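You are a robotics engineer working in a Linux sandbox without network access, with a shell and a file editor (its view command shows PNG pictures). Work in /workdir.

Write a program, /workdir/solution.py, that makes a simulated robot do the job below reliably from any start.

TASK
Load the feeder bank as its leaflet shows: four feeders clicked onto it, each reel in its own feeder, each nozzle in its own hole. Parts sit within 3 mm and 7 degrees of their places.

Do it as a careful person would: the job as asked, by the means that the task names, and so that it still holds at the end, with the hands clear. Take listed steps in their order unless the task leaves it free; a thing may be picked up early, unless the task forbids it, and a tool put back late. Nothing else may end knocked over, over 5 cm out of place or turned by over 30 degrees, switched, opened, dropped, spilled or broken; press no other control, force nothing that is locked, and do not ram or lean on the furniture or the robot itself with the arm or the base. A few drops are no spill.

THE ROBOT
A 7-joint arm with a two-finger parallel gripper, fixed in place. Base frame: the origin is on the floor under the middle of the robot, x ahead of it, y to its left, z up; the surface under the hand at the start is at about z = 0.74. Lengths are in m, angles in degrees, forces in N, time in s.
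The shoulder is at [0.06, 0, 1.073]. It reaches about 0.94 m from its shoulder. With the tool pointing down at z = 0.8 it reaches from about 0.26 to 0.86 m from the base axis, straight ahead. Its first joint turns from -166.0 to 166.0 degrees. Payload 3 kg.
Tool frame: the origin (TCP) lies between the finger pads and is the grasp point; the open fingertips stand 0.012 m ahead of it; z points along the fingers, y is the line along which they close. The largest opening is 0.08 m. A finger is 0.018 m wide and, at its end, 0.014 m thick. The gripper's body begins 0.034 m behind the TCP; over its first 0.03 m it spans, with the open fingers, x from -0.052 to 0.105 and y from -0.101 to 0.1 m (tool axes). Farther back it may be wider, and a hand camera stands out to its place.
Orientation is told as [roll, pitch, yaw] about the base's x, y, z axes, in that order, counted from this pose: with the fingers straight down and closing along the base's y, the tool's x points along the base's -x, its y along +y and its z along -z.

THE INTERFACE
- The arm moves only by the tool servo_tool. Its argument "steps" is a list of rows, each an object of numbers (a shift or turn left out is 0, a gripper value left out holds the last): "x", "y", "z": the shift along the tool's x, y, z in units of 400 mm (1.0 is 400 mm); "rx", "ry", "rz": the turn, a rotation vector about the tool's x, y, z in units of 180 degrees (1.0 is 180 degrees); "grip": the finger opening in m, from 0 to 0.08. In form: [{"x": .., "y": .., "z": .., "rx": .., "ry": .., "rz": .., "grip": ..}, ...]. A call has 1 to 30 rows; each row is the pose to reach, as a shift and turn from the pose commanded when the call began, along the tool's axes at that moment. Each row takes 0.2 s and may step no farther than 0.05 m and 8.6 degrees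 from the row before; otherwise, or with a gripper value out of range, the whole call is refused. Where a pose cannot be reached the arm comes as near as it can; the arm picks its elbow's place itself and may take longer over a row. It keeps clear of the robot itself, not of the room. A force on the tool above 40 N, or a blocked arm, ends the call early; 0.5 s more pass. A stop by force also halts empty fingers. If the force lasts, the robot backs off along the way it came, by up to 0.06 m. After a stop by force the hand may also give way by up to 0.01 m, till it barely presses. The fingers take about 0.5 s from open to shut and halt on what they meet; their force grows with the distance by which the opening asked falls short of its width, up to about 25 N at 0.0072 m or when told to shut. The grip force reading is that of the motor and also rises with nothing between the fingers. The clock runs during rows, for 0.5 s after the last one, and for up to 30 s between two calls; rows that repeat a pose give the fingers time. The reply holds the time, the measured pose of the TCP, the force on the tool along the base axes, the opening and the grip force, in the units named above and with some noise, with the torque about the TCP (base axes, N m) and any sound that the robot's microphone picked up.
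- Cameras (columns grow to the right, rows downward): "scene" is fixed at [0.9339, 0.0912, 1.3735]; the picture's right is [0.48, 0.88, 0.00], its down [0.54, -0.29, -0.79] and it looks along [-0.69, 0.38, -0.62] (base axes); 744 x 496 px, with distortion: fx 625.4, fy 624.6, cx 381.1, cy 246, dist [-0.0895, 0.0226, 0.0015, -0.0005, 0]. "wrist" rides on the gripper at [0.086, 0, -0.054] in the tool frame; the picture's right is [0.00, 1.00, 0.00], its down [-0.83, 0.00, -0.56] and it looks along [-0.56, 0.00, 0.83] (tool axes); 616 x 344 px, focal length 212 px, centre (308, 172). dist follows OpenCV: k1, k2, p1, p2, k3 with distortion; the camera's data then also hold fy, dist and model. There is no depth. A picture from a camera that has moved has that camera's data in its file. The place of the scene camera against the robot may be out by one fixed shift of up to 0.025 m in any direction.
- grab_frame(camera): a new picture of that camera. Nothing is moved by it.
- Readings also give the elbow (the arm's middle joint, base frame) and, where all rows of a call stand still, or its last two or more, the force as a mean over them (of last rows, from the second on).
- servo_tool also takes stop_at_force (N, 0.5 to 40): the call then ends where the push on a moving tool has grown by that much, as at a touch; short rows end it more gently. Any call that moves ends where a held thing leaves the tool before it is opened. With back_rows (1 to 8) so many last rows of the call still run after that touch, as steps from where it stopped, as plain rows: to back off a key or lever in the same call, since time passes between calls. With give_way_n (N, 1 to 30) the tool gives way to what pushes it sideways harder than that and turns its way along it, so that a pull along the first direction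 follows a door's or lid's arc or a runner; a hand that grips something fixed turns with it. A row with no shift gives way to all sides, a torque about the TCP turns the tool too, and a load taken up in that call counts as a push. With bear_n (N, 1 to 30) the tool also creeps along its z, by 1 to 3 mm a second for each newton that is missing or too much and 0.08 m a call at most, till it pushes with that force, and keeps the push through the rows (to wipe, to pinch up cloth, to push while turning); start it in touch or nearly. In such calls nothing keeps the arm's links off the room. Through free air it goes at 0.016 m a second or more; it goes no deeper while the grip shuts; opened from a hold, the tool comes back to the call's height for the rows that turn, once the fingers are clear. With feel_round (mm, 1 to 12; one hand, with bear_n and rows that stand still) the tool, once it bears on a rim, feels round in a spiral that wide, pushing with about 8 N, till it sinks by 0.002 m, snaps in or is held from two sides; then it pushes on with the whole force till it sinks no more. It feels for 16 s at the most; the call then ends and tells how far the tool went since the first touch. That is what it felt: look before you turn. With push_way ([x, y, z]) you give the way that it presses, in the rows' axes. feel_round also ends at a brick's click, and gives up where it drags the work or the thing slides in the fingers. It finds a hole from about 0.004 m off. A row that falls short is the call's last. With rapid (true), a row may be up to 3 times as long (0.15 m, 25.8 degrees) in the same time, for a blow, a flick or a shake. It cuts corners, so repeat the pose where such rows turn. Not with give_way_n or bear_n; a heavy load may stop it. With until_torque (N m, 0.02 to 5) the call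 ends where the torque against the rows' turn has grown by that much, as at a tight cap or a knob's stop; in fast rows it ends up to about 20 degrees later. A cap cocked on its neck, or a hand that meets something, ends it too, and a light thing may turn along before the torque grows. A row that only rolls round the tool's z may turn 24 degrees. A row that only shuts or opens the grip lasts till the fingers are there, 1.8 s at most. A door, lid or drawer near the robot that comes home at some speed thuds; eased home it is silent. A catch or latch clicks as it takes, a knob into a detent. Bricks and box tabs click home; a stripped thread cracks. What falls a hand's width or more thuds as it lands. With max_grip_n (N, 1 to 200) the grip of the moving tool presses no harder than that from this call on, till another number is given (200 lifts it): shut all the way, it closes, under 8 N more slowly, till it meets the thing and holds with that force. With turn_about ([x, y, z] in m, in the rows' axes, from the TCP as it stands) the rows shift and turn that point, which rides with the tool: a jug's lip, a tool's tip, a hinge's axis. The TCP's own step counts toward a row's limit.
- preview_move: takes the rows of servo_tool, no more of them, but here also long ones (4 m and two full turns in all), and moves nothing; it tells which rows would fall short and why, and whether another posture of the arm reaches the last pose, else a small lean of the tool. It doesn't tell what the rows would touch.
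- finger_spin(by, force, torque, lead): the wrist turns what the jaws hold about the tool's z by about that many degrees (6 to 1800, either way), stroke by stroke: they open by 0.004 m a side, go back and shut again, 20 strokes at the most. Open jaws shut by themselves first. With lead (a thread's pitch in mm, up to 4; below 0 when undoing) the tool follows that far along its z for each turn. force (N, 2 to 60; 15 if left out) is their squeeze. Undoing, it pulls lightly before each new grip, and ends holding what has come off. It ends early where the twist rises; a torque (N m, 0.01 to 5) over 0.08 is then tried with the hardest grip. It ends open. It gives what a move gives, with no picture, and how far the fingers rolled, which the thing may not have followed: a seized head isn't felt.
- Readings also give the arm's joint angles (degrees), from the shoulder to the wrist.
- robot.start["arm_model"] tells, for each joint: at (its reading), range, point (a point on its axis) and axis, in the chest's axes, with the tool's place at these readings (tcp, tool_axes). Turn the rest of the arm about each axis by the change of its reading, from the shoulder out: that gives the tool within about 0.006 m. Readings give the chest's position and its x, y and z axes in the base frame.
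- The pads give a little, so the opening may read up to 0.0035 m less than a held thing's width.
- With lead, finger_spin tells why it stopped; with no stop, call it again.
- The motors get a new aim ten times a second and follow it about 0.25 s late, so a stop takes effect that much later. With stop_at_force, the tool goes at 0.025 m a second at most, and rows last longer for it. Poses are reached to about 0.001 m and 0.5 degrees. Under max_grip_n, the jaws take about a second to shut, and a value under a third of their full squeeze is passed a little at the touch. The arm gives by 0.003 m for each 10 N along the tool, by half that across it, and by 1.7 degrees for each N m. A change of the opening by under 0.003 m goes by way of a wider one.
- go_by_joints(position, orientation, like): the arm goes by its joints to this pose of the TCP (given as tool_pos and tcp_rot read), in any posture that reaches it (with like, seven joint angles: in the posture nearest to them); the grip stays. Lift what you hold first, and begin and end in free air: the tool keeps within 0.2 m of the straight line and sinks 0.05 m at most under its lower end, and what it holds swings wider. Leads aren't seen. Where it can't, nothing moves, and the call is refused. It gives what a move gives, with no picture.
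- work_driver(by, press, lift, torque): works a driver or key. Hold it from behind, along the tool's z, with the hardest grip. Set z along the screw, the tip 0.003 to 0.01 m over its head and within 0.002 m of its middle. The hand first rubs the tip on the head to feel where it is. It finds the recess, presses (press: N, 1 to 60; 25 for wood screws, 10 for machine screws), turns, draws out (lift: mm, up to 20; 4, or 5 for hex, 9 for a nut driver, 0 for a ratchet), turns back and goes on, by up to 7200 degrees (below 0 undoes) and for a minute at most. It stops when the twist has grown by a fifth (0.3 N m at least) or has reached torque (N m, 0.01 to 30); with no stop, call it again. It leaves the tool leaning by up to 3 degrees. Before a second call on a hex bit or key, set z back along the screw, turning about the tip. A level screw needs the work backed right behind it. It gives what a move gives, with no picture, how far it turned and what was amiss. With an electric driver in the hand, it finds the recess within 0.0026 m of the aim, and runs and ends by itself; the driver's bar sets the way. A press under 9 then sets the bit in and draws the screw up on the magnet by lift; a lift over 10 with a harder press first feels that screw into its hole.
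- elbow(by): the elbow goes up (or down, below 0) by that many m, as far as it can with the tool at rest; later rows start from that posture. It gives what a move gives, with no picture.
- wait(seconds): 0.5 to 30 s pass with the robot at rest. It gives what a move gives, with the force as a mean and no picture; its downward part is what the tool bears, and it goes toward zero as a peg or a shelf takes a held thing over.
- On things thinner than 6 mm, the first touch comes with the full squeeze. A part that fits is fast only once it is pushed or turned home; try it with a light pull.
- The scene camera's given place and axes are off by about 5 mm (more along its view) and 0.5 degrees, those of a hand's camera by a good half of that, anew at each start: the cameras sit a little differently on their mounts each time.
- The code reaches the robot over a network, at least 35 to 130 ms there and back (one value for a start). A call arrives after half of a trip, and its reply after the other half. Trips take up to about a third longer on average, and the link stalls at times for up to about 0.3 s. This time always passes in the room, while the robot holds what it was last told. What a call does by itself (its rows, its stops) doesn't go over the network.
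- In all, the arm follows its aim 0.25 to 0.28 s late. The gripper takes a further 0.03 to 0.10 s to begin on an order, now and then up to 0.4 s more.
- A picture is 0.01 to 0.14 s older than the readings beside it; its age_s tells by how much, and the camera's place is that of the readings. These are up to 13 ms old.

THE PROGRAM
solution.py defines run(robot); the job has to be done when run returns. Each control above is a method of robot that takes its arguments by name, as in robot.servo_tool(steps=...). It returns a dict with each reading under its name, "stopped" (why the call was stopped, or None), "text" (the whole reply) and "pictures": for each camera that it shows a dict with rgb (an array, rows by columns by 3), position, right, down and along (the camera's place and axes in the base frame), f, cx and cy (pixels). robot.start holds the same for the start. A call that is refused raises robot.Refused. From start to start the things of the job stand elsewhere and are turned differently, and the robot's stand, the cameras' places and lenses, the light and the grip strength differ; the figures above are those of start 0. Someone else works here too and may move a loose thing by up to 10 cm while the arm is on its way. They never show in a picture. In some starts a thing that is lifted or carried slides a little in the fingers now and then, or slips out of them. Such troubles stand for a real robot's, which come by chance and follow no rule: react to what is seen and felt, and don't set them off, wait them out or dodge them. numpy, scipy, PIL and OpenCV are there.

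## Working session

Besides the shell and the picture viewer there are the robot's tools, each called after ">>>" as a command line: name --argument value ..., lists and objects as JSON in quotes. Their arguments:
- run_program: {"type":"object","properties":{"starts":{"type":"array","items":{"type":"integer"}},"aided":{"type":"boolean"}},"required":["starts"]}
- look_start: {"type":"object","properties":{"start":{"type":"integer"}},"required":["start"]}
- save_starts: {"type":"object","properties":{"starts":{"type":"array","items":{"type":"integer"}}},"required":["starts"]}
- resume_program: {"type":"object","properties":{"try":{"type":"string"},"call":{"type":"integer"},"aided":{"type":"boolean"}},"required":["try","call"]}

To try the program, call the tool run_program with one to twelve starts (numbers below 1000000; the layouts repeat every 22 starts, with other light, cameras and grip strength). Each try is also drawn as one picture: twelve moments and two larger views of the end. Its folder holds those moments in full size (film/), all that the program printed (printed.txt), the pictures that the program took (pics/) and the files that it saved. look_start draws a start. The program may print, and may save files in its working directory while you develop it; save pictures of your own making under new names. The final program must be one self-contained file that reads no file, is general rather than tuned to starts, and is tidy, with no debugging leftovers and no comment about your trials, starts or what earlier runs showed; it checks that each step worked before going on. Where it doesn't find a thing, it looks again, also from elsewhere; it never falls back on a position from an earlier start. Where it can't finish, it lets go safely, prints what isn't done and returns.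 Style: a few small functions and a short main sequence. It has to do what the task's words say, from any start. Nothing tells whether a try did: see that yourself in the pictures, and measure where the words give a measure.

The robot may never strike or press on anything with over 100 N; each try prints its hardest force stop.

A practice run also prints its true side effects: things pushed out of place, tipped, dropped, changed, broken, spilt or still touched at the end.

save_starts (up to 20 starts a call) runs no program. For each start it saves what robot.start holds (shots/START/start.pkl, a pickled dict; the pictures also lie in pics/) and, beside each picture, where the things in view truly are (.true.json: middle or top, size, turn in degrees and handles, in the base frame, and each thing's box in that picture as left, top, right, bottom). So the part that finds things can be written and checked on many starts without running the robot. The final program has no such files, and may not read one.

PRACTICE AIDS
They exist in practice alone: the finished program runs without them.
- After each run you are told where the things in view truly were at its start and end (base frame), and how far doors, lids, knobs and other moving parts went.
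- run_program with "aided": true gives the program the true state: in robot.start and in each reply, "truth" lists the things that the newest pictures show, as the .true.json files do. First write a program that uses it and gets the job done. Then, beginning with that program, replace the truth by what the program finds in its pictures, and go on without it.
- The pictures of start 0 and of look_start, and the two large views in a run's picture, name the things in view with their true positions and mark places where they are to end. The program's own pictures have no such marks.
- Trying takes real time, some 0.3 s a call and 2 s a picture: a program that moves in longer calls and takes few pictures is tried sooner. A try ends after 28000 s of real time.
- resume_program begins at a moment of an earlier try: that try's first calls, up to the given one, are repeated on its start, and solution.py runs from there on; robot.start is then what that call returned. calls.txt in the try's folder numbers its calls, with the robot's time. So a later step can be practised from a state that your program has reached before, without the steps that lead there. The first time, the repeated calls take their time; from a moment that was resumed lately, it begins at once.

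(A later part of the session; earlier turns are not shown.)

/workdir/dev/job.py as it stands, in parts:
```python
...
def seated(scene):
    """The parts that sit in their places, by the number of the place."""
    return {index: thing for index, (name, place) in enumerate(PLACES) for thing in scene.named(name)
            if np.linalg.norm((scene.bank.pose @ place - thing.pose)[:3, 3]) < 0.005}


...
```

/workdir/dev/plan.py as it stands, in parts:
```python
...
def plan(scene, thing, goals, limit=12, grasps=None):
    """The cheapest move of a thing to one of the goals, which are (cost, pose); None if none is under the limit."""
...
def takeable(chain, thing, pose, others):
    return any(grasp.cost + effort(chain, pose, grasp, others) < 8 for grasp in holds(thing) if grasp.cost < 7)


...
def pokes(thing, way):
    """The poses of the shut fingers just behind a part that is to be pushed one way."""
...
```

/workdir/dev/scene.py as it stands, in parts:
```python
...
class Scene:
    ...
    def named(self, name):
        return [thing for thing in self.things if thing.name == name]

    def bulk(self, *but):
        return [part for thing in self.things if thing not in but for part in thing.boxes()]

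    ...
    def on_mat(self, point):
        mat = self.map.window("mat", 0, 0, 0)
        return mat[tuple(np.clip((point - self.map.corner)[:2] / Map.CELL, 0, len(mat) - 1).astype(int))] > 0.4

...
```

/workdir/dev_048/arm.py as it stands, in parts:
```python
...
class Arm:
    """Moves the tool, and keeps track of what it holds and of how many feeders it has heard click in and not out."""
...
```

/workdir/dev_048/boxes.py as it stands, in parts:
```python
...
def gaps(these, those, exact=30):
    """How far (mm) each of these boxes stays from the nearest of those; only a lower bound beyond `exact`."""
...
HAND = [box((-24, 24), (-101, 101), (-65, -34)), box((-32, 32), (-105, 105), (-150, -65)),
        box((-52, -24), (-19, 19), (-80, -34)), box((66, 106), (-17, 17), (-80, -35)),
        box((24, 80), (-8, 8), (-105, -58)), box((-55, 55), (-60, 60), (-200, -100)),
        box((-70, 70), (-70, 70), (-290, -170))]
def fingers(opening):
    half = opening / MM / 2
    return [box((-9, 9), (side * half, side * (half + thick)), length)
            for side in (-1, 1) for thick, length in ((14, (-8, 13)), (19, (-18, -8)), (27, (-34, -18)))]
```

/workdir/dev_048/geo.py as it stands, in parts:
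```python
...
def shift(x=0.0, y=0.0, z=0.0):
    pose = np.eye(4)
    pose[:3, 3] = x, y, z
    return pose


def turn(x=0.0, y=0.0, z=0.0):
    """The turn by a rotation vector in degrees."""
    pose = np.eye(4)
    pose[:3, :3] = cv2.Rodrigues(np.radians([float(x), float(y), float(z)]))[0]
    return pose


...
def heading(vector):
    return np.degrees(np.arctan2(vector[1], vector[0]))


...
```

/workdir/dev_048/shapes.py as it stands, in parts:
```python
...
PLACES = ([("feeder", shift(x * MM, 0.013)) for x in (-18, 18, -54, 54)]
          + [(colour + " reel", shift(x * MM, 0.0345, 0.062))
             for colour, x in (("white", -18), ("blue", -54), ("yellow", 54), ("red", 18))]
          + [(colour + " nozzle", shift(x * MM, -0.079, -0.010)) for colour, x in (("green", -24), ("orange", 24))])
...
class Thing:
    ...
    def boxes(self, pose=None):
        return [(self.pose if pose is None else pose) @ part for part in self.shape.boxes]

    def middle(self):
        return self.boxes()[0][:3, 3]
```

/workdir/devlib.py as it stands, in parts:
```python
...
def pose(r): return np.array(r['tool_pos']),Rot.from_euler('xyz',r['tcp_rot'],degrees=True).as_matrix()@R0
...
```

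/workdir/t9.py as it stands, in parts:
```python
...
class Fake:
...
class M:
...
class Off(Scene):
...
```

```bash
cd /workdir; cat dev/see.py dev/scene.py
```

```text
MAT = np.array([0.665, 0.935, 0.79])
HUES = {"red": (20, 12, 0.15), "orange": (57, 8, 0.2), "yellow": (78, 7, 0.25), "green": (168, 12, 0.38),
        "blue": (255, 20, 0.1)}
CHROMA = np.array([1 + 0.5j, -1 + 0.5j, -1j])


def mat_colour(rgb):
    """The colour of the green mat in this light; None if little of it shows."""
    green = np.abs(np.log(rgb + 8.0) @ CHROMA + 0.33) < 0.2
    return np.median(rgb[green], 0) if green.mean() > 0.03 else None


def channels(rgb, mat):
    """Brightness and how much each pixel looks like each colour, with the mat as the reference."""
    log = np.log(cv2.GaussianBlur(rgb.astype("f4"), (0, 0), 0.5) * (MAT / mat) + 0.065)
    light, chroma = log.mean(-1) / 0.35, log @ CHROMA
    found = {"light": light, "edge": light, "dark": -light, "grey": np.clip(1.15 - np.abs(chroma) / 0.27, 0, 1),
             "mat": np.clip(2 - np.abs(chroma + 0.33) / 0.06, 0, 1),
             "white": np.clip(1.6 - np.abs(chroma - 0.02 - 0.1j) / 0.06, 0, 1) * np.clip(light + 2.5, 0, 1)}
    for name, (hue, width, least) in HUES.items():
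        off = np.abs(np.angle(chroma * np.exp(-1j * np.radians(hue)), deg=True))
        found[name] = np.clip((np.abs(chroma) - least) / 0.3, 0, 1) * np.clip(2 - off / width, 0, 1)
    return {name: image.astype("f4") for name, image in found.items()}


class View:
    """A picture from the hand's camera, blank where the hand is in the way."""

    def __init__(self, picture, hand, opening, mount, mat):
        self.hand, self.pose, self.focal = hand, hand @ mount, picture["f"]
        self.centre = np.array([picture["cx"], picture["cy"]]) - 0.5
        self.images = channels(picture["rgb"], mat)
        blank = np.zeros(picture["rgb"].shape[:2], "u1")
        for part in fingers(opening):
            corners = self.project(apply(hand @ part, block(*[(-1000, 1000)] * 3)))
            cv2.fillConvexPoly(blank, cv2.convexHull(corners.astype("i4")), 1)
        blank[-24:] = 1
        for image in self.images.values():
            image[cv2.dilate(blank, np.ones((9, 9))) > 0] = np.nan

    def lens(self, local):
        return (self.focal * local[..., :2] / np.maximum(local[..., 2:], 0.005) + self.centre).astype("f4")

    def project(self, points):
        return self.lens(apply(inv(self.pose), points))

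    def sample(self, channel, points):
        return cv2.remap(self.images[channel], self.project(points), None, cv2.INTER_LINEAR, borderValue=np.nan)

    def flatten(self, channel, cells, size):
        """The channel on a plane, given as the matrix that takes (column, row, 1) to a point in the room."""
        lens = np.c_[np.eye(3, 2) * self.focal, [*self.centre, 1]]
        return cv2.warpPerspective(self.images[channel], lens @ inv(self.pose)[:3] @ cells, (size, size),
                                   flags=cv2.INTER_LINEAR | cv2.WARP_INVERSE_MAP, borderValue=np.nan)


def hidden(points, eye, boxes):
    """Which points lie behind one of the boxes."""
    boxes = np.array(boxes)
    back = inv(boxes)
    reach = np.maximum(1 - 1.2 * MM / np.linalg.norm(boxes[:, :3, :3], axis=1), 0.1)[:, None]
    start = points @ back[:, :3, :3].swapaxes(1, 2) + back[:, None, :3, 3]
    way = (eye - points) @ back[:, :3, :3].swapaxes(1, 2) + 1e-12
    ends = np.sort([(-reach - start) / way, (reach - start) / way], axis=0)
    return (np.maximum(ends[0].max(-1), 0) < np.minimum(ends[1].min(-1), 1)).any(0)


def outline(corners, eye, spacing):
    """Points along a convex part's outline as seen from the eye, and the way inward at each."""
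    rays = corners - eye
    frame = np.linalg.svd(rays.mean(0)[None])[2]
    flat = rays @ frame[1:].T / np.abs(rays @ frame[:1].T)
    ring = corners[cv2.convexHull(flat.astype("f4"), returnPoints=False)[:, 0]]
    sides = np.roll(ring, -1, 0) - ring
    lengths = np.linalg.norm(sides, axis=1)
    count = int(np.clip(lengths.sum() / spacing, 8, 60))
    along = np.interp((np.arange(count) + 0.5) / count * lengths.sum(), np.r_[0, lengths.cumsum()], range(len(ring) + 1))
    side = along.astype(int)
    points = ring[side] + sides[side] * (along % 1)[:, None]
    inward = np.cross(sides[side], points - eye)
    inward *= np.sign(((corners.mean(0) - points) * inward).sum(1, keepdims=True) + 1e-18)
    return points, inward / np.linalg.norm(inward, axis=1, keepdims=True)


def edges(thing, view, others, reach):
    """Rows of: a point of the outline, the way inward, how far that way the picture has the edge, its strength."""
    eye, rows, steps = view.pose[:3, 3], [], np.linspace(-1, 1, 21)
    for channel, corners in marks(thing.shape, thing.pose):
        points, inward = outline(corners, eye, 3 * MM)
        pixel = np.linalg.norm(points - eye, axis=1) / view.focal
        span = np.maximum(reach, 2.5 * pixel)
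        line = points[:, None] + inward[:, None] * (span[:, None] * steps)[..., None]
        tap = (inward * np.maximum(pixel, reach / 5)[:, None])[:, None]
        rise = view.sample(channel, line + tap) - view.sample(channel, line - tap)
        weight = np.nan_to_num(np.maximum(rise, 0) + 1e-6) * (1 - 0.6 * steps ** 2)
        near = np.abs(steps - steps[weight.argmax(1), None]) < 0.35
        peak = np.nan_to_num(np.maximum(rise, 0) + 1e-6) ** 2 * near
        offset = span * (peak @ steps) / (peak.sum(1) + 1e-20)
        strength = np.clip(np.where(near, rise, -1).max(1) / 0.7, 0, 1)
        rows.append(np.c_[points, inward, offset, strength, pixel][np.isfinite(rise[:, 7:14]).all(1)])
    rows = np.concatenate(rows)
    rows[:, 7] = np.nan_to_num(rows[:, 7])
    return rows[~hidden(rows[:, :3], eye, thing.boxes() + others)]


def taps(parts, boxes, eye, spacing, wide):
    """Along the outlines that the eye sees: the channel, and a point inside, one outside and one deeper inside."""
    names, triples = [], []
    for channel, corners in parts:
        points, inward = outline(corners, eye, spacing * (1 + (channel == "edge")))
        room = ((corners.mean(0) - points) * inward).sum(1, keepdims=True)
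        seen = ~hidden(points, eye, boxes) & (points[:, 2] < 0.12)
        triples += list(np.stack([points + np.minimum(room, k * wide) * inward for k in (1, -1, 3)], 1)[seen])
        names += [channel] * seen.sum()
    return np.array(names, str), np.reshape(triples, (-1, 3, 3))


def nudge(step):
    return shift(*step[:3]) @ turn(*np.degrees(step[3:]))


FLAT = (20, 20, 0.3, 0.1, 0.1, 15)
FREE = (20, 20, 5, 5, 5, 15)


def fit(thing, views, others, spread=FLAT, reach=8, mount_spread=(0,) * 6, frame=np.eye(4)):
    """Moves the thing onto its edges in the views, and returns the share of its outline that they confirm.

    The spreads (mm, degrees) tell how far the thing, along the frame's axes, and the camera's mount may be off.
    """
    scale = np.r_[spread, mount_spread] * np.tile(np.repeat([MM, np.radians(1)], 3), 2)
    middle = shift(*thing.middle() - frame[:3, 3]) @ frame
    start, mount, state = thing.pose, inv(views[0].hand) @ views[0].pose, np.zeros(12)
    for span in np.geomspace(reach, 1.5, 5) * MM:
        rows = [edges(thing, view, others, span) for view in views]
        slopes = []
        for view, seen in zip(views, rows):
            points, inward, axes = seen[:, :3], seen[:, 3:6], view.pose[:3, :3]
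            slopes.append(np.c_[inward @ frame[:3, :3], np.cross(points - thing.middle(), inward) @ frame[:3, :3],
                                -inward @ axes, -np.cross(points - view.pose[:3, 3], inward) @ axes])
        offset, strength, pixel = np.concatenate(rows)[:, 6:].T
        slopes, step = np.concatenate(slopes) * scale, np.zeros(12)
        for noise in np.geomspace(np.maximum(span, pixel), np.maximum(span / 4, pixel / 2), 5):
            weight = strength ** 2 / (1 + ((offset - slopes @ step) / noise) ** 2) ** 2 / (2 * noise) ** 2
            step = np.linalg.solve(slopes.T * weight @ slopes + np.eye(12), slopes.T @ (weight * offset) - state)
        state += step
        thing.pose = middle @ nudge((state * scale)[:6]) @ inv(middle) @ start
        for view in views:
            view.pose = view.hand @ mount @ nudge((state * scale)[6:])
    close = np.abs(offset - slopes @ step) < np.maximum(pixel, MM)
    thing.support, thing.in_view = (strength * close).sum() / (len(offset) + 15), len(offset)
    return thing.support


class Map:
    """The views laid over one another on level planes round a point of the table."""

    CELL = 3 * MM
    MARGIN = 84

    def __init__(self, views, centre, radius):
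        self.views, self.planes, self.size = views, {}, int(2 * radius / self.CELL)
        self.corner = np.array([centre[0] - radius, centre[1] - radius, TABLE])
        self.reachable = np.hypot(*np.indices((self.size,) * 2) * self.CELL + self.corner[:2, None, None]) < 1.0

    def plane(self, channel, level):
        if (channel, level) not in self.planes:
            origin = self.corner + np.array([-self.MARGIN, -self.MARGIN, level]) * self.CELL
            cells = np.c_[[0, self.CELL, 0, 0], [self.CELL, 0, 0, 0], [*origin, 1]]
            layers = np.array([view.flatten(channel, cells, self.size + 2 * self.MARGIN) for view in self.views])
            self.planes[channel, level] = np.nansum(layers, 0) / np.maximum(np.isfinite(layers).sum(0, "f4"), 1)
        return self.planes[channel, level]

    def window(self, channel, i, j, level):
        i, j = i + self.MARGIN, j + self.MARGIN
        return self.plane(channel, level)[i:i + self.size, j:j + self.size]

    def guesses(self, shape, rest, count, others):
        """The likeliest poses, clear of the other boxes, of a shape that rests in a given way."""
        eyes = np.array([(0, 0, 4), (2, 1, 3), (-1, 2, 3), (-2, -1, 3), (1, -2, 3)]) * 0.1
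        seen = [taps(marks(shape, rest), [rest @ part for part in shape.boxes], eye, 20 * MM, 3.5 * MM) for eye in eyes]
        (names, pairs), found = map(np.concatenate, zip(*seen)), []
        chosen = np.linspace(0, len(names) - 1, 100).astype(int)
        for yaw in np.linspace(0, 360, int(np.abs(pairs[..., :2]).max() / MM) // 4 * 4, endpoint=False):
            cells = np.round(apply(turn(z=yaw), pairs) / self.CELL).astype(int).tolist()
            score = sum(np.minimum(self.window(names[k], *cells[k][0]) - self.window(names[k], *cells[k][1]), 0.7)
                        for k in chosen)
            peaks = np.argwhere((score == cv2.dilate(score, np.ones((7, 7)))) & self.reachable)
            for i, j in peaks[np.argsort(-score[tuple(peaks.T)])[:3 * count]]:
                found.append((score[i, j], shift(*self.corner + [i * self.CELL, j * self.CELL, 0]) @ turn(z=yaw) @ rest))
        kept = []
        for _, pose in sorted(found, key=lambda entry: -entry[0]):
            if len(kept) < count and not any(alike(pose, other, 0.015, 25) for other in kept):
                if gaps([pose @ shape.boxes[0]], others + [TABLE_TOP])[0] > -8:
                    kept.append(pose)
        return kept

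    def blobs(self, channel, size, others):
        """The points, clear of the boxes, where the views agree best on a spot of a given size."""
        volume = np.stack([self.window(channel, 0, 0, level) for level in range(40)], -1)
        blur = np.array([1, 1, 0]) * size / self.CELL
        volume = ndimage.gaussian_filter(volume, blur / 2) - ndimage.gaussian_filter(volume, blur * 1.2)
        peaks = np.argwhere((volume == ndimage.maximum_filter(volume, 3)) & self.reachable[..., None])
        points = self.corner + peaks[np.argsort(-volume[tuple(peaks.T)])[:300]] * self.CELL
        return points[gaps([shift(*point) @ box(*[(-1, 1)] * 3) for point in points], others) > 3]


class Hunt:
    """A search for a part that may have fallen into any pose, by trying very many of them."""

    EYES = Rotation.random(200, 0).apply([0, 0, 0.35])

    def __init__(self, name, views, cores):
        self.shape, self.cues, self.views, self.cores = SHAPES[name], CUES[name], views, cores
        seen = [taps(self.cues.faces, self.shape.boxes, eye, 7 * MM, self.cues.blobs[0][1] / 4 + 2 * MM) for eye in self.EYES]
        chosen = [np.linspace(0, len(names) - 1, 48).astype(int) for names, _ in seen]
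        self.names, self.points = (np.array([entry[k][rows] for entry, rows in zip(seen, chosen)]) for k in (0, 1))
        self.channels = np.unique(self.names)

    def contrast(self, poses, view):
        """How well the faces stand out in a view. The "edge" ones may be lighter or darker, but have to be plain."""
        local = inv(view.pose) @ poses
        side = (inv(local)[:, :3, 3] @ self.EYES.T).argmax(1)
        points = self.points[side].reshape(len(poses), -1, 3) @ local[:, :3, :3].swapaxes(1, 2) + local[:, None, :3, 3]
        pixels, height = view.lens(points), len(view.images["light"])
        layer = np.searchsorted(self.channels, self.names)[side].repeat(3, 1)
        pixels[..., 1] = np.clip(pixels[..., 1], -1, height - 1) + height * layer
        stack = np.vstack([view.images[channel] for channel in self.channels])
        values = cv2.remap(stack, pixels, None, cv2.INTER_LINEAR, borderValue=np.nan)
        step, ripple = (np.clip(values[:, ::3] - values[:, k::3], -0.7, 0.7) for k in (1, 2))
        return np.nansum(np.where((self.names == "edge")[side], np.abs(step) - np.abs(ripple), step), 1) / 48

    def rate(self, states, place):
        """The poses and scores for rows of: where a place on the part is, and the part's yaw, pitch and roll."""
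        poses = np.tile(np.eye(4), (len(states), 1, 1))
        poses[:, :3, :3], poses[:, :3, 3] = Rotation.from_euler("ZXY", states[:, 3:], True).as_matrix(), states[:, :3]
        poses = poses @ shift(*-np.array(place) * MM)
        free = gaps(poses @ self.shape.boxes[0], self.cores, 0) > -6
        scores = np.full(len(poses), -1.0)
        if free.any():
            scores[free] = np.mean([self.contrast(poses[free], view) for view in self.views], 0)
        return poses, scores

    def around(self, point, size, place):
        """The best pose with a place on the part near a point."""
        random, span = np.random.default_rng(0), np.ptp(self.cues.angles, axis=1)
        states = np.c_[random.normal(point, size / 4, (12000, 3)), random.uniform(*np.transpose(self.cues.angles), (12000, 3))]
        poses, scores = self.rate(states, place)
        for keep, tries, scale in ((100, 40, 8), (40, 60, 6), (15, 100, 4), (6, 150, 2)):
            steps = random.normal(size=(keep, tries, 6)) * scale * random.random((keep, tries, 1))
            steps *= np.r_[[size / 20] * 3, np.array([1, 1, 2]) * (span > 0)]
            steps[:, 0] = 0
            states = (states[np.argsort(-scores)[:keep], None] + steps).reshape(-1, 6)
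            poses, scores = self.rate(states, place)
            best = scores.reshape(keep, tries).argmax(1) + tries * np.arange(keep)
            states, poses, scores = states[best], poses[best], scores[best]
        return poses[scores.argmax()]

    def guesses(self, area, others):
        """The best pose round each of the likeliest spots on a map that are clear of the other boxes."""
        return [self.around(point, size, place) for channel, size, place, count in self.cues.blobs
                for point in area.blobs(channel, size, others + [TABLE_TOP])[:count]]


def alike(pose, other, distance, angle):
    move = inv(pose) @ other
    return np.linalg.norm(move[:3, 3]) < distance and np.trace(move) - 2 > 2 * np.cos(np.radians(angle))


STOCK = {"bank": 1, "leaflet": 1, "feeder stand": 1, "reel stand": 1, **Counter(name for name, _ in PLACES)}
SURE = {"bank": 0.45, "leaflet": 0.46, "stand": 0.44, "feeder": 0.38, "reel": 0.42, "nozzle": 0.42}
SLOTS = {"feeder": ("feeder stand", shift()), "reel": ("reel stand", shift(y=0.031, z=0.03))}
RING = [(0.52, -25, 0), (0.52, 0, 0), (0.52, 25, 0), (0.74, 18, 180), (0.74, 0, 180), (0.74, -18, 180)]
MOUNT = (5, 5, 8, 0.5, 0.5, 0.5)
UNSEEN = shift(z=TABLE) @ box((-1500, 1500), (-1500, 1500), (0, 280))


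def overhead(radius, bearing, yaw=0):
    return turn(z=bearing) @ shift(radius, 0, TABLE + 0.33) @ turn(z=yaw) @ DOWN


def sure(thing):
    """The share of its outline that has to show for a thing to count as found."""
    return 0.52 if on_its_side(thing.shape, thing.pose) else SURE[thing.kind]


class Scene:
    """The things on the table, as the hand's camera has shown them."""

    def __init__(self, arm):
        self.arm, self.things, self.views = arm, [], []
        self.bank = self.map = self.mat = self.suspect = None
        self.calibrated = False
        picture = arm.robot.start["pictures"]["wrist"]
        camera = shift(*picture["position"])
        camera[:3, :3] = np.transpose([picture[axis] for axis in ("right", "down", "along")])
        self.mount = inv(arm.pose) @ camera

    def named(self, name):
        return [thing for thing in self.things if thing.name == name]

    def bulk(self, *but):
        return [part for thing in self.things if thing not in but for part in thing.boxes()]

    def cores(self):
        return [thing.boxes()[0] for thing in self.things] + [card.boxes()[1] for card in self.named("leaflet")] + [TABLE_TOP]

    def snap(self):
        picture = self.arm.robot.grab_frame(camera="wrist")["pictures"]["wrist"]
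        if self.mat is None:
            self.mat = mat_colour(picture["rgb"])
        return View(picture, self.arm.pose, self.arm.opening, self.mount, MAT * 150 if self.mat is None else self.mat)

    def look_from(self, poses, obstacles):
        """Views from those of the poses that the hand can get to."""
        for pose in poses:
            if self.arm.chain.solve(pose) is not None and gaps([pose @ part for part in HAND], obstacles).min() > 30:
                self.arm.travel(pose, obstacles)
                yield self.snap()

    def look_closely(self, point):
        """Views of a point from close by and from several sides."""
        poses = [shift(*point) @ turn(z=heading(point) + yaw) @ turn(y=pitch) @ DOWN @ shift(z=-0.18)
                 for yaw, pitch in ((180, 0), (90, 30), (-90, 30), (0, 30))]
        return self.look_from(poses, self.bulk() + [shift(z=-0.13 if self.named("leaflet") else 0) @ UNSEEN])

    def sweep(self):
        """Looks along the table, outward from the hand's bearing, until the bank shows."""
        bearing, shape = heading(self.arm.pose[:3, 3]), SHAPES["bank"]
        poses = [overhead(radius, bearing + offset) for radius in (0.58, 0.74) for offset in (0, -35, 35, -70, 70)]
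        for view in self.look_from(poses, [UNSEEN]):
            for guess in Map([view], self.arm.pose[:2, 3], 0.33).guesses(shape, shape.rests[0], 3, [TABLE_TOP]):
                bank = Thing("bank", guess)
                if fit(bank, [view], [], (20, 20, 10, 0.5, 0.5, 15)) > sure(bank):
                    return Thing("bank", level(bank.pose, shape.rests[0]))
        raise Trouble("the bank is not to be seen")

    def calibrate(self):
        """Works out how the camera sits on the hand: from the bank seen from afar, then from close by."""
        fit(self.bank, self.views, [], FLAT, 10, MOUNT)
        self.find("leaflet", [])
        self.views += itertools.islice(self.look_closely(self.bank.pose[:3, 3]), 3)
        for reach in (6, 3):
            self.calibrated = fit(self.bank, self.views, [], FLAT, reach, MOUNT) > 0.6
        if not self.calibrated:
            self.bank, self.things = None, []
            raise Trouble("the views of the bank do not agree")
        self.mount = inv(self.views[0].hand) @ self.views[0].pose
        self.map = Map(self.views, self.bank.pose[:2, 3], 0.46)

    def slots(self, name):
        """The poses in which the bank and the stands would hold a part."""
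        poses = [self.bank.pose @ place for part, place in PLACES if part == name]
        stand, place = SLOTS.get(name.split()[-1], (None, None))
        return poses + [holder.pose @ turn(z=yaw) @ shift(x * MM) @ place
                        for holder in self.named(stand) for yaw in (0, 180) for x in (-51, -17, 17, 51)]

    def accept(self, name, poses, spread, stale, doubt=1.0):
        """Takes in the best of these poses that the views bear out."""
        candidates = [Thing(name, pose) for pose in poses if name in self.missing()]
        for thing in candidates:
            fit(thing, self.views, self.bulk() + stale, spread)
        for thing in sorted(candidates, key=lambda thing: -thing.support / sure(thing)):
            shown = thing.support > doubt * sure(thing) and thing.in_view > 20 * len(thing.shape.marks)
            sunk = thing.kind == "reel" and gaps(thing.boxes(), [TABLE_TOP]).min() < -5
            if shown and not sunk and gaps(thing.boxes()[:1], self.cores())[0] > -4 and name in self.missing():
                self.things.append(thing)

    def find(self, name, before, thorough=True):
        """Looks for the things of one name: in the slots and where they were; if thorough, on all level ground too."""
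        shape, part = SHAPES[name], name in dict(PLACES)
        spread, former = FREE if part else FLAT, [thing.pose for thing in before if thing.name == name]
        stale = [bulk for thing in before if thing.name != name and not self.named(thing.name) for bulk in thing.boxes()]
        self.accept(name, self.slots(name), FLAT, stale, 0.8)
        self.accept(name, former, spread, stale, 1.25)
        for height in (0, 0.022, 0.013, 0.066) if part else (0,):
            if thorough and name in self.missing():
                guesses = [self.map.guesses(shape, shift(z=height) @ rest, 6, self.cores()) for rest in shape.rests]
                self.accept(name, sum(guesses, former), spread, stale)
        if thorough:
            self.accept(name, former, spread, stale, 0.8)

    def search(self, suspect):
        """Looks closely round the site of a mishap, where parts may now lie in any pose."""
        site = suspect.pose[:2, 3] * min(1, 0.75 / np.hypot(*suspect.pose[:2, 3]))
        self.views += self.look_closely([*site, TABLE + 0.025])
        alike_named = sorted(self.named(suspect.name), key=lambda thing: thing.support / sure(thing))
        doubtful = [] if suspect.name in self.missing() else alike_named[:1]
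        self.things = [thing for thing in self.things if thing not in doubtful]
        for name in CUES:
            if name in self.missing():
                poses = Hunt(name, self.views, self.cores()).guesses(Map(self.views, suspect.pose[:2, 3], 0.18), self.bulk())
                self.accept(name, poses + [thing.pose for thing in doubtful if thing.name == name], FREE, [], 0.85)

    def missing(self):
        return [name for name, count in STOCK.items() if len(self.named(name)) < count]

    def survey(self):
        """Finds all things afresh, and looks again from elsewhere while any is missing."""
        self.arm.grip(0.08)
        self.bank = self.bank or self.sweep()
        before, self.things, self.views = self.things or [self.bank], [], []
        for twist in (0, 70, -70):
            poses = [overhead(radius, heading(self.bank.middle()) + offset, yaw + twist) for radius, offset, yaw in RING]
            self.views += self.look_from(poses, [UNSEEN])
            self.map = Map(self.views, self.bank.pose[:2, 3], 0.46)
            if not self.calibrated:
                self.calibrate()
            for thorough, name in itertools.product((False, True), self.missing()):
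                self.find(name, before, thorough)
                self.bank = (self.named("bank") or [self.bank])[0]
            if self.suspect and twist == 0:
                self.search(self.suspect)
            if not self.missing():
                return

    def confirm(self, thing, view, slack=0.005):
        """Fits a thing anew in a close view, which has to show it about where it was thought to be."""
        seen = Thing(thing.name, thing.pose)
        fit(seen, [view], self.bulk(thing), (3, 3, 0.3, 0.1, 0.1, 3), 5)
        if seen.in_view < 12:
            return thing.pose
        if seen.support < 0.65 * sure(thing) or np.linalg.norm(seen.middle() - thing.middle()) > slack:
            raise Trouble(f"the {thing.name} is not where it should be")
        return seen.pose

    def on_mat(self, point):
        mat = self.map.window("mat", 0, 0, 0)
        return mat[tuple(np.clip((point - self.map.corner)[:2] / Map.CELL, 0, len(mat) - 1).astype(int))] > 0.4

    def free_spots(self, thing):
        """The roomiest points on the mat within easy reach, each with a cost."""
        mat = (self.map.window("mat", 0, 0, 0) > 0.5).astype("u1")
        room = cv2.distanceTransform(mat, cv2.DIST_L2, 5) * Map.CELL / MM
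        cells = np.argwhere(room[::10, ::10] > 25) * 10
        points = self.map.corner + np.c_[cells, 0 * cells[:, 0]] * Map.CELL
        apart = gaps([shift(*point) @ box((-1, 1), (-1, 1), (0, 150)) for point in points], self.bulk(thing), 200)
        costs = 60 / np.clip(np.minimum(apart, room[tuple(cells.T)]), 1, 120) + 60 / np.clip(apart, 1, 200)
        costs += 30 * (np.hypot(*points.T[:2]) - 0.58) ** 2
        spots = []
        for k in np.argsort(costs):
            if all(np.linalg.norm(points[k] - other) > 0.05 for _, other in spots):
                spots.append((costs[k], points[k]))
        return spots[:8]
```

```bash
cd /workdir; cat dev/trace.py dev/d2.py dev/d3.py t59.py t9.py dat.py
```

```text
# ---- development tracing (not part of the final program)
import pickle, time, traceback, functools
_log = open("log.txt", "w"); _st = {"t": 0, "n": 0, "truth": [], "snaps": []}
def _L(*a): print(f"{_st['n']:4d} {_st['t']:6.1f}", *a, file=_log, flush=True)
def _v(x, d=1): return "[" + " ".join(f"{v:.{d}f}" for v in np.ravel(x)) + "]"
def _p(P): return _v(P[:3, 3] * 1000) + f" yaw{heading(P[:3, 1]) - 90:.1f} up{_v(P[2, :3], 2)}"
def _true(thing):
    key = {"feeder": "tape feeder", "reel": "mini reel", "nozzle": "placer nozzle", "bank": "feeder bank"}.get(thing.kind, thing.name)
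    c = apply(thing.pose, {"feeder": [0, 0, .019], "nozzle": [0, 0, .016], "bank": [0, 0, -.011]}.get(thing.kind, [0, 0, 0]))
    ts = [t for t in _st["truth"] if t["name"] == key]
    if not ts: return ""
    t = min(ts, key=lambda t: np.linalg.norm(t["centre"] - c))
    return f"TRUE{_v((t['centre'] - c) @ thing.pose[:3, :3] * 1000)} yaw{t['yaw']} tilt{t['tilt']}"
class _Spy:
    def __init__(s, r): s.r, s.start, s.Refused = r, r.start, r.Refused
    def __getattr__(s, name):
        def call(**k):
            if name == "go_by_joints" and "drop" in _st:
                _span = 1.0 if np.hypot(*(k["position"] - _st["arm"].pose[:3, 3])[:2]) < 0.04 else 2.0; _st["drop"] -= _span
            if name == "go_by_joints" and _st.get("drop", 1) < 0:
                arm, share = _st["arm"], min(0.9, 1 + _st.pop("drop") / _span); joints = arm.joints + share * (np.array(k["like"]) - arm.joints); P = arm.chain.forward(joints)[0]
                s.r.go_by_joints(position=P[:3, 3].tolist(), orientation=Rotation.from_matrix((P @ DOWN)[:3, :3]).as_euler("xyz", degrees=True).tolist(), like=joints.tolist())
                way = (np.array(k["position"]) - P[:3, 3]) @ P[:3, :3]; way *= min(1, 0.08 / (1e-6 + np.linalg.norm(way))) / 0.4
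                g = s.r.servo_tool(steps=[dict(zip("xyz", (way * j / 4).tolist()), grip=min(0.08, arm.opening + 0.012)) for j in range(1, 5)])
                _L("INJECTED DROP", arm.held.name, _v(np.array(g["tool_pos"]) * 1000, 0), re.findall("heard.*", g["text"]))
                s.r.wait(seconds=0.5); _st["n"] += 5
                s.r.servo_tool(steps=[{"grip": 0}]); return s.r.wait(seconds=0.5)
            _st["n"] += 1
            try: g = getattr(s.r, name)(**k)
            except s.Refused as e: _L("REFUSED", name, str(e)[:200]); raise
            _st["t"] = g.get("t", _st["t"])
            if name == "grab_frame":
                _st["truth"] = g.get("truth", []); _st["pic"] = g["pictures"]["wrist"]; return g
            heard = re.findall("heard.*", g["text"]); F = np.linalg.norm(g["force"])
            off = np.abs(np.subtract(k["like"], g["joint angles"])).max() if "like" in k else 0
            if heard or g["stopped"] or F > 4.5 or "bear_n" in k or off > 12:
                _L("   .", name[:5], _v(np.array(g["tool_pos"]) * 1000), "F", _v(g["force"]), "w", g["gripper_width"], heard, re.sub("stopped in row (.*): the force on the tool changed by as much.*", r"touch\1", g["stopped"] or "")[:80], f"posture off {off:.0f}" if off > 12 else "")
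            return g
        return call
def _wrap(owner, name, before=None, after=None):
    f = owner[name] if isinstance(owner, dict) else getattr(owner, name)
    def g(*a, **k):
        if before: before(*a, **k)
        try: r = f(*a, **k)
        except Trouble as e:
            if not hasattr(e, "told"): e.told = 1; _L("TROUBLE", name, e, [x.name for x in traceback.extract_tb(e.__traceback__) if x.name != "g"])
            raise
        if after: after(r, *a, **k)
        return r
    owner.__setitem__(name, g) if isinstance(owner, dict) else setattr(owner, name, g)
def _move(tag):
    def f(scene, m):
        g = m.grasp.pose; H = m.thing.pose @ g; G = m.goal @ (m.grasp.then or m.grasp).pose
        _L(tag, m.thing.name, f"cost {m.cost:.1f} w{m.grasp.width * 1000:.0f} g{_v(g[:3, 3] * 1000, 0)} lean {np.degrees(np.arccos(min(1, -H[2, 2]))):.0f}/{np.degrees(np.arccos(min(1, -G[2, 2]))):.0f} to", _v(m.goal[:3, 3] * 1000, 0), f"cpu{time.process_time():.0f}")
    return f
_fit0 = fit
def fit(thing, views, *a, **k):
    P = thing.pose; r = _fit0(thing, views, *a, **k)
    if len(views) == 1:
        E = inv(P) @ thing.pose; _L("   fit", thing.name, "hand" if "frame" in k else "", f"{r:.2f}/{thing.in_view}", _v(E[:3, 3] * 1000), _v(rotvec(E)), _true(thing))
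    return r
def _snapped(view, scene):
    _st["snaps"].append(dict(n=_st["n"], pic={k: v for k, v in _st["pic"].items() if k != "rgb"}, jpg=cv2.imencode(".png", _st["pic"]["rgb"])[1], hand=scene.arm.pose, opening=scene.arm.opening,
        things=[(t.name, t.pose) for t in scene.things], truth=_st["truth"], mat=scene.mat, mount=scene.mount))
def _surveyed(r, scene):
    _L("SURVEY", len(scene.views), "views; missing", scene.missing(), f"cpu{time.process_time():.0f}", *[f"{t.name[:3]}{t.kind[0]}:{t.support:.2f}" for t in scene.things])
    odd = {str(t["centre"]): t for s in _st["snaps"][-6:] for t in s["truth"] if t["name"] in ("mini reel", "tape feeder", "placer nozzle") and t["tilt"] > 4}
    for t in odd.values(): _L("   odd", t["name"], t["centre"], t["yaw"], t["tilt"], t["foot_top_z"])
    pickle.dump(dict(things=[(t.name, t.pose) for t in scene.things], mat=scene.map.window("mat", 0, 0, 0).copy(), corner=scene.map.corner,
        start={**scene.arm.robot.start, "pictures": {"wrist": {k: v for k, v in scene.arm.robot.start["pictures"]["wrist"].items() if k != "rgb"}}}), open(f"world{_st['n']:04d}.pkl", "wb"))
_wrap(globals(), "mount", _move("MOUNT")); _wrap(globals(), "set_aside", _move("ASIDE")); _wrap(globals(), "prop_up", _move("PROP")); _wrap(globals(), "push", _move("PUSH")); _wrap(globals(), "fill"); _wrap(globals(), "free_nozzles")
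_wrap(globals(), "secure", lambda s: s.arm.clicks != 4 and len(seated(s)) >= 4 and _L("SECURE clicks", s.arm.clicks, "done", len(seated(s))))
_wrap(globals(), "let_go", lambda s: _L("LET GO", s.arm.held and s.arm.held.name))
def _searched(r, scene, suspect):
    for t in scene.things:
        if t.name in CUES and (t.name == suspect.name or t.pose[2, 2] < .97) and t not in seated(scene).values(): _L("SEARCHED", t.name, f"{t.support:.2f}", _p(t.pose), _true(t), f"cpu{time.process_time():.0f}")
def _searching(scene, suspect):
    _L("SEARCH", suspect.name, _v(suspect.pose[:3, 3] * 1000, 0), "missing", scene.missing(), [f"{t.support:.2f}" for t in scene.named(suspect.name)], f"cpu{time.process_time():.0f}")
    pickle.dump(dict(things=[(t.name, t.pose, t.support) for t in scene.things], suspect=(suspect.name, suspect.pose)), open(f"search{_st['n']:04d}.pkl", "wb"))
_wrap(Scene, "search", _searching, _searched)
_wrap(Scene, "snap", None, _snapped); _wrap(Scene, "survey", None, _surveyed)
_wrap(Scene, "calibrate", None, lambda r, s: _L("mount", _v(s.mount[:3, 3] * 1000), _v(rotvec(s.mount), 2), "bank", _p(s.bank.pose), f"{s.bank.support:.2f}"))
_run = run
_picks = Counter(); _rng = np.random.default_rng(0)
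def _picked(r, scene, thing, grasp):
    _picks[thing.kind] += 1; _st["arm"] = scene.arm
    if (thing.kind, _picks[thing.kind]) in _st["drops"]: _st["drop"] = _st["drops"][thing.kind, _picks[thing.kind]]
_wrap(globals(), "pick", None, _picked); _wrap(globals(), "release", lambda *a: _st.pop("drop", 0))
def _resumed(scene, arm):
    scene.things = [Thing(n, np.array(P)) for n, P in STATE["things"]]; scene.bank = scene.named("bank")[0]
    scene.mount, scene.mat, scene.calibrated = np.array(STATE["mount"]), np.array(STATE["mat"]), True
    arm.clicks = sum(t.kind == "feeder" for t in seated(scene).values())
def run(robot):
    global _rng
    spy = _Spy(robot); _rng = np.random.default_rng(int(sum(robot.start["pictures"]["wrist"]["rgb"][::50, ::50].sum((0, 1)))) if robot.start.get("pictures") else 0)
    _st["drops"] = drops(_rng) if "drops" in globals() else {}
    if "STATE" in globals():
        spy.start = {**STATE["start"], **robot.start, "pictures": STATE["start"]["pictures"]}; _wrap(Scene, "__init__", None, lambda r, s, a: _resumed(s, a))
    try: (experiment if "experiment" in globals() else _run)(spy)
    finally: _L("END", f"cpu{time.process_time():.0f}"); pickle.dump(_st["snaps"], open("snaps.pkl", "wb"))
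def drops(rng): return {('feeder', int(rng.integers(1, 5))): rng.uniform(0.3, 4), ('reel', int(rng.integers(1, 5))): rng.uniform(0.3, 4), ('nozzle', 1): rng.uniform(0.3, 4)}
def drops(rng): return {('feeder', int(rng.integers(1, 5))): rng.uniform(0.3, 4), ('reel', int(rng.integers(1, 5))): rng.uniform(0.3, 4)}
from t9 import *
for k in sys.argv[1:]: dry(f'v/d{k}.pkl')
# kinematic dry run on stored worlds
from dat import *
warnings.simplefilter('ignore')
import dat
class Fake:
    Refused=KeyError
    def __init__(s,start): s.start=start; s.T=tool_of(start); s.q=start['joint angles']; s.w=.08; s.n=0; s.heard=''; s.width=0; s.top=0
    def rep(s):
        s.n+=1; h,s.heard=s.heard,''
        return {'tool_pos':s.T[:3,3],'tcp_rot':Rotation.from_matrix((s.T@DOWN)[:3,:3]).as_euler('xyz',degrees=True),'gripper_width':s.w,'force':[0,0,0],'joint angles':s.q,'stopped':None,'text':h}
    def go_by_joints(s,position,orientation,like): s.T=tool_of({'tool_pos':position,'tcp_rot':orientation}); s.q=like; s.top=max(s.top,position[2]); return s.rep()
    def servo_tool(s,steps,**k):
        r=steps[-1]
        if 'grip' in r: s.w=r['grip'] or s.width
        if 'stop_at_force' in k: s.T=shift(z=-.004)@s.T
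        else: s.T=s.T@shift(*[.4*r.get(a,0) for a in 'xyz'])
        return s.rep()
class M:
    CELL=Map.CELL
    def window(s,*a): return s.mat
class Off(Scene):
    def snap(s): return None
    def confirm(s,t,v,slack=0): return t.pose
dat.regard=lambda *a:None
def desc(m):
    g=m.grasp.pose; H=m.thing.pose@g; G=m.goal@(m.grasp.then or m.grasp).pose
    return f"{m.thing.name[:3]}{m.thing.kind[0]} c{m.cost:.1f} w{m.grasp.width*1000:.0f} g{np.round(g[:3,3]*1000).astype(int).tolist()} lean{np.degrees(np.arccos(min(1,-H[2,2]))):.0f}/{np.degrees(np.arccos(min(1,-G[2,2]))):.0f}".replace(', ',',')
def dry(f,verbose=False):
    w=pickle.load(open(f,'rb')); R=Fake(w['start']); s=Off(Arm(R)); s.things=[Thing(*t) for t in w['things']]; s.bank=s.named('bank')[0]
    s.map=M(); s.map.mat=w['mat']; s.map.corner=w['corner']; log=[]; t0=[time.time()]; T0=time.time()
    def wrap(f0,tag):
        def f(scene,m):
            R.width=(m.grasp.then or m.grasp).width; dt=time.time()-t0[0]; R.top=0; d=desc(m)
            try: f0(scene,m)
            finally:
                if verbose or tag or m.cost>2.5 or dt>5: log.append(tag+d+f' {dt:.0f}s h{R.top:.2f}')
                t0[0]=time.time()
        return f
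    dat.mount=wrap(mount,''); dat.set_aside=wrap(set_aside,'ASIDE '); dat.prop_up=wrap(prop_up,'PROP '); dat.push=wrap(push,'PUSH ')
    done=set()
    try:
        s.suspect=None; s.arm.travel(overhead(.6,heading(s.bank.middle())),[UNSEEN])
        free_nozzles(s)
        for i in range(10):
            for again in range(3):
                try: i in seated(s) or fill(s,i); break
                except Trouble as e:
                    if 'pushed' not in str(e): raise
                    log.append(f'  now at {np.round(s.suspect.middle()*1000)}')
        log.append('press '+' '.join((lambda m:'none' if m is None else f'{m.cost:.1f}')(plan(s,t,[(0,t.pose)],grasps=PRESSES)) for t in s.named('feeder')))
        s.arm.clicks=3
    except Trouble as e: log.append(f'TROUBLE {e}')
    print(f[-6:-4],f'{time.time()-T0:.0f}s {R.n} calls',*log,sep='\n    ',flush=True)
if __name__=='__main__':
    for f in sorted(glob.glob('v/w??.pkl'))[int(sys.argv[1])::2]:
        if len(sys.argv)<3 or f[-6:-4] in sys.argv[2:]: dry(f,len(sys.argv)>2)
import pickle,glob,time,sys,numpy as np
for f in 'geo boxes kin arm shapes see scene plan job'.split(): exec(compile(open(f'/workdir/dev/{f}.py').read(),f,'exec'))
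np.set_printoptions(precision=2,suppress=True,linewidth=200)
def runs(pat='008_*'): return sorted(glob.glob('/workdir/runs/'+pat),key=lambda r:int(r.split('start')[-1]))
def data(r): return pickle.load(open(r+'/data.pkl','rb'))
def TP(t,top=False): return shift(t['centre'][0],t['centre'][1],t['foot_top_z'][1] if top else t['centre'][2])@turn(z=t['yaw'])
def named(d,n): return [t for t in d['truth'] if t['name']==n]
def tool_of(r):
    T=shift(*r['tool_pos']); T[:3,:3]=Rotation.from_euler('xyz',r['tcp_rot'],degrees=True).as_matrix(); return T@DOWN
def mount0(start):
    p=start['pictures']['wrist']; C=shift(*p['position']); C[:3,:3]=np.transpose([p[a] for a in('right','down','along')]); return inv(tool_of(start))@C
def views(d):
    mat=mat_colour(d['views'][1][1]['rgb']); V={}
    for n,p,r in d['views']:
        V[n]=View(p,tool_of(r),r['gripper_width'],mount0(d['start']),mat); V[n].rgb=p['rgb']
    return V
def draw(view,things,s=2,others=(),reach=1.5):
    im=cv2.resize((255*(view.rgb[...,::-1]/255.)**.8).astype('u1'),None,fx=s,fy=s,interpolation=cv2.INTER_CUBIC)
    im[cv2.resize(np.isnan(view.images['light']).astype('u1'),None,fx=s,fy=s,interpolation=0)>0]//=2
    for t in things:
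        r=edges(t,view,[b for o in list(things)+list(others) if o is not t for b in o.boxes()],reach*MM)
        for p,row in zip(view.project(r[:,:3]),r):
            ok=abs(row[6])<max(row[8],MM) and row[7]>.4
            cv2.circle(im,tuple((((p+.5)*s-.5)*16).astype(int).tolist()),14,(255,0,255) if ok else (0,255,255),-1,cv2.LINE_AA,4)
    return im
def show(ims,out,cols=2):
    ims=list(ims)
    while len(ims)%cols: ims.append(ims[0]*0)
    cv2.imwrite(out,np.vstack([np.hstack(ims[k:k+cols]) for k in range(0,len(ims),cols)]))
def calib(d,V):
    S=[v for n,v in V.items() if n[:2] in('s0','s1') or n[0]=='c']
    t=Thing('bank',TP(named(d,'feeder bank')[0],1))
    fit(t,S,[],FLAT,10,(5,5,8,.5,.5,.5)); fit(t,S,[],FLAT,3,(5,5,8,.5,.5,.5))
    M=inv(S[0].hand)@S[0].pose
    for v in V.values(): v.pose=v.hand@M
    return t
def truths(d):
    out=[]
    R=named(d,'mini reel'); R=sorted(R,key=lambda t:(inv(TP(R[0]))@TP(t))[0,3])
    for t,n in zip(R,('white','yellow','blue','red')): out.append((n+' reel',TP(t)))
    for t in named(d,'placer nozzle'): out.append(('nozzle',TP(t)@shift(z=-.016)))
    for t in named(d,'tape feeder'): out.append(('feeder',TP(t)@shift(y=.001,z=-.019) if t['tilt']<20 else TP(t)))
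    for n in('feeder stand','reel stand'): out+=[(n,TP(t,1)) for t in named(d,n)]
    for t in d['truth']:
        if 'leaflet' in t['name']: out.append(('leaflet',shift(*t['centre'][:2],.74)@turn(z=t['yaw'])@shift(y=-.0965)))
    return out
def err(T,t):
    c=[P for n,P in T if n in t.name and (n!='feeder' or t.name=='feeder')]
    if not c: return np.zeros(4)+999
    P=min(c,key=lambda P:np.linalg.norm((P-t.pose)[:3,3])); E=inv(P)@t.pose
    return np.r_[E[:3,3]*1000,(heading(E[:3,1])-90+90)%180-90]
def world(d,V):
    S=[v for n,v in V.items() if n[:2] in('s0','s1') or n[0]=='c']; bank=calib(d,V); T=truths(d); things=[bank]
    for n,P in T:
        if n=='nozzle':
            c=[Thing(k+' nozzle',P) for k in('green','orange')]; things.append(max(c,key=lambda t:fit(t,S,[])))
        elif n=='feeder' and P[2,2]>.9 and abs(P[2,3]-.753)>.0004 and P[2,3]<.7526:
            c=[Thing(n,shift(*P[:2,3],.74)@turn(z=heading(P[:3,0])+y+e)@SHAPES[n].rests[k]@shift(z=-.019)) for y in(0,180) for k,e in((1,-7),(2,7),(1,7),(2,-7))]
            things.append(max(c,key=lambda t:fit(t,S,[],(20,20,2,5,5,15))))
        else: things.append(Thing(n,P))
    return things
def rest_of(things,t): return [b for x in things if x is not t for b in x.boxes()]
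def snaps(run):
    S=pickle.load(open(f'/workdir/runs/{run}/snaps.pkl','rb'))
    return {s['n']:s for s in S}
def sview(s,mount=None):
    rgb=cv2.imdecode(s['jpg'],1); v=View(dict(s['pic'],rgb=rgb),s['hand'],s['opening'],s['mount'] if mount is None else mount,s['mat']); v.rgb=rgb
    return v
def sthings(s): return [Thing(*t) for t in s['things']]
def wload(run,n): 
    w=pickle.load(open(f'/workdir/runs/{run}/world{n:04d}.pkl','rb')); w['things']=[Thing(*t) for t in w['things']]; return w
```

```bash
cd /workdir; cat > t60.py <<'EOF'
from t9 import *
def load(k):
    w=pickle.load(open(f'v/d{k}.pkl','rb')); R=Fake(w['start']); s=Off(Arm(R)); s.things=[Thing(*t) for t in w['things']]; s.bank=s.named('bank')[0]
    s.map=M(); s.map.mat=w['mat']; s.map.corner=w['corner']; return s
if __name__=='__main__':
  for k in sys.argv[1:]:
    s=load(k)
    for thing in s.things:
        if thing.name in dict(PLACES) and thing not in seated(s).values() and not takeable(s.arm.chain,thing,thing.pose,s.bulk(thing)):
            print(k,thing.name,thing.middle()*1000,thing.pose[2,:3],np.hypot(*thing.middle()[:2]))
            chain, others = s.arm.chain, s.bulk(thing)
            touch = min(gaps(thing.boxes(), others).min(), 0) - 2
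            print(' touch',touch,[(o.name,round(gaps(thing.boxes(),o.boxes(),90).min())) for o in s.things if o is not thing and gaps(thing.boxes(),o.boxes(),90).min()<80])
            C=Counter()
            for length, angle in itertools.product(np.arange(0.02, 0.15, 0.02), range(0, 360, 20)):
                way = turn(z=heading(thing.pose[:3, 1]) + angle)[:3, 0]
                track = [shift(*way * along) @ thing.pose for along in np.linspace(0, length, 8)]
                if not s.on_mat(thing.middle() + way * (length + 0.06)): C['mat']+=1; continue
                if not gaps([part for pose in track for part in thing.boxes(pose)], others).min() > touch: C['track']+=1; continue
                if not takeable(chain, thing, shift(*way * (length - 0.012)) @ thing.pose, others): C['take']+=1; continue
                P=list(pokes(thing,way))
                free = [poke for poke in P if gaps([pose @ poke.pose @ part for pose in track for part in HAND + fingers(0)], others).min() > 1]
                if not free: C['free',len(P)>0]+=1; continue
                m=plan(s, thing, [(0, track[-1])], grasps=free)
                C['plan',bool(m)]+=1
            print(' ',C)
EOF
time python3 t60.py 75 77 83 84
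```

```text
75 green nozzle [ 905.44 -101.99  747.32] [ 0.01  0.99 -0.16] 0.911167480070553
 touch -2 []
  Counter({'take': 70, 'mat': 35, ('plan', False): 21})
77 yellow reel [659.93 475.62 767.49] [-0.99 -0.05 -0.14] 0.8134641000229729
 touch -10.668168603310566 [('bank', 67), ('leaflet', 60), ('reel stand', -9), ('red reel', 8), ('green nozzle', 5)]
  Counter({'mat': 63, 'track': 28, 'take': 22, ('free', True): 13})
83 green nozzle [358.12 659.33 749.28] [-0.    1.   -0.04] 0.7503130694967036
 touch -2 [('bank', 18), ('leaflet', 35), ('feeder', 37), ('feeder', 58), ('feeder', 28), ('feeder', 24), ('white reel', 51), ('blue reel', 50), ('yellow reel', 65), ('red reel', 50)]
  Counter({'mat': 95, 'take': 18, 'track': 13})
84 green nozzle [310.49 776.52 747.93] [ 0.    1.   -0.08] 0.8362920840327042
 touch -2 [('bank', 58), ('leaflet', 24), ('feeder stand', 11), ('feeder', 64), ('feeder', 65), ('white reel', 75), ('blue reel', 75)]
  Counter({'mat': 105, 'take': 18, 'track': 3})
real	2m40.659s
user	2m40.171s
sys	0m0.228s
```

```bash
cd /workdir; sh build.sh "trace.py d2.py"; for k in 82 85; do grep 'INJECT\|TROUBLE\|odd\|PROP\|ASIDE\|PUSH\|SEARCH' runs/048_start$k/log.txt | cut -c1-150 | head -12; done
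```

```text
  36   61.9    odd tape feeder [0.574, 0.308, 0.749] -80.0 90 [0.74, 0.758]
  36   61.9 ASIDE feeder cost 3.6 w45 g[-8 -36 22] lean 18/72 to [447 296 816] cpu124
 165  236.3 INJECTED DROP feeder [405 472 900] ['heard: thud']
 170  236.3 TROUBLE mount the feeder is not between the fingers ['mount', 'bring', 'travel', 'jump', 'note']
 189  268.1 SEARCH feeder [404 477 859] missing ['feeder stand', 'feeder'] ['0.52', '0.50', '0.52'] cpu241
 208  320.9 SEARCHED feeder 0.52 [298.7 490.6 751.4] yaw-1.5 up[-0.02 -0.04 1.00] TRUE[-0.1 0.5 1.6] yaw-1.0 tilt0 cpu282
 208  320.9 SEARCHED feeder 0.55 [359.3 487.4 747.6] yaw-0.1 up[-0.55 0.01 0.83] TRUE[-1.0 -0.3 0.1] yaw0.0 tilt36 cpu282
 246  406.7    odd tape feeder [0.369, 0.487, 0.764] 0.0 36 [0.736, 0.792]
 280  456.8 TROUBLE fill no feeder can be taken to its place ['fill']
 299  489.6    odd tape feeder [0.369, 0.487, 0.764] 0.0 36 [0.736, 0.792]
 299  489.6 TROUBLE fill no feeder can be taken to its place ['fill']
 322  552.1    odd tape feeder [0.369, 0.487, 0.764] 0.0 36 [0.736, 0.792]
 118  183.3 INJECTED DROP feeder [580 153 900] ['heard: thud']
 123  183.3 TROUBLE mount the feeder is not between the fingers ['mount', 'bring', 'travel', 'jump', 'note']
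 142  213.9 SEARCH feeder [584 156 859] missing ['feeder'] ['0.58', '0.55', '0.53'] cpu218
 161  265.7 SEARCHED feeder 0.55 [494.1 272.9 753.0] yaw-41.7 up[-0.00 -0.00 1.00] TRUE[-0.2 0.1 0.0] yaw-42.0 tilt0 cpu262
 161  265.7 SEARCHED feeder 0.55 [559.8 203.0 745.5] yaw-42.5 up[-0.65 -0.01 0.76] TRUE[-0.8 0.1 0.7] yaw-43.0 tilt43 cpu262
 161  265.7    odd tape feeder [0.569, 0.195, 0.761] -43.0 43 [0.734, 0.787]
 195  330.8 TROUBLE fill no feeder can be taken to its place ['fill']
 214  361.8    odd tape feeder [0.569, 0.195, 0.761] -43.0 43 [0.734, 0.787]
 214  361.8 TROUBLE fill no feeder can be taken to its place ['fill']
 236  420.4    odd tape feeder [0.569, 0.195, 0.761] -43.0 43 [0.734, 0.787]
 236  420.4 TROUBLE fill no feeder can be taken to its place ['fill']
```

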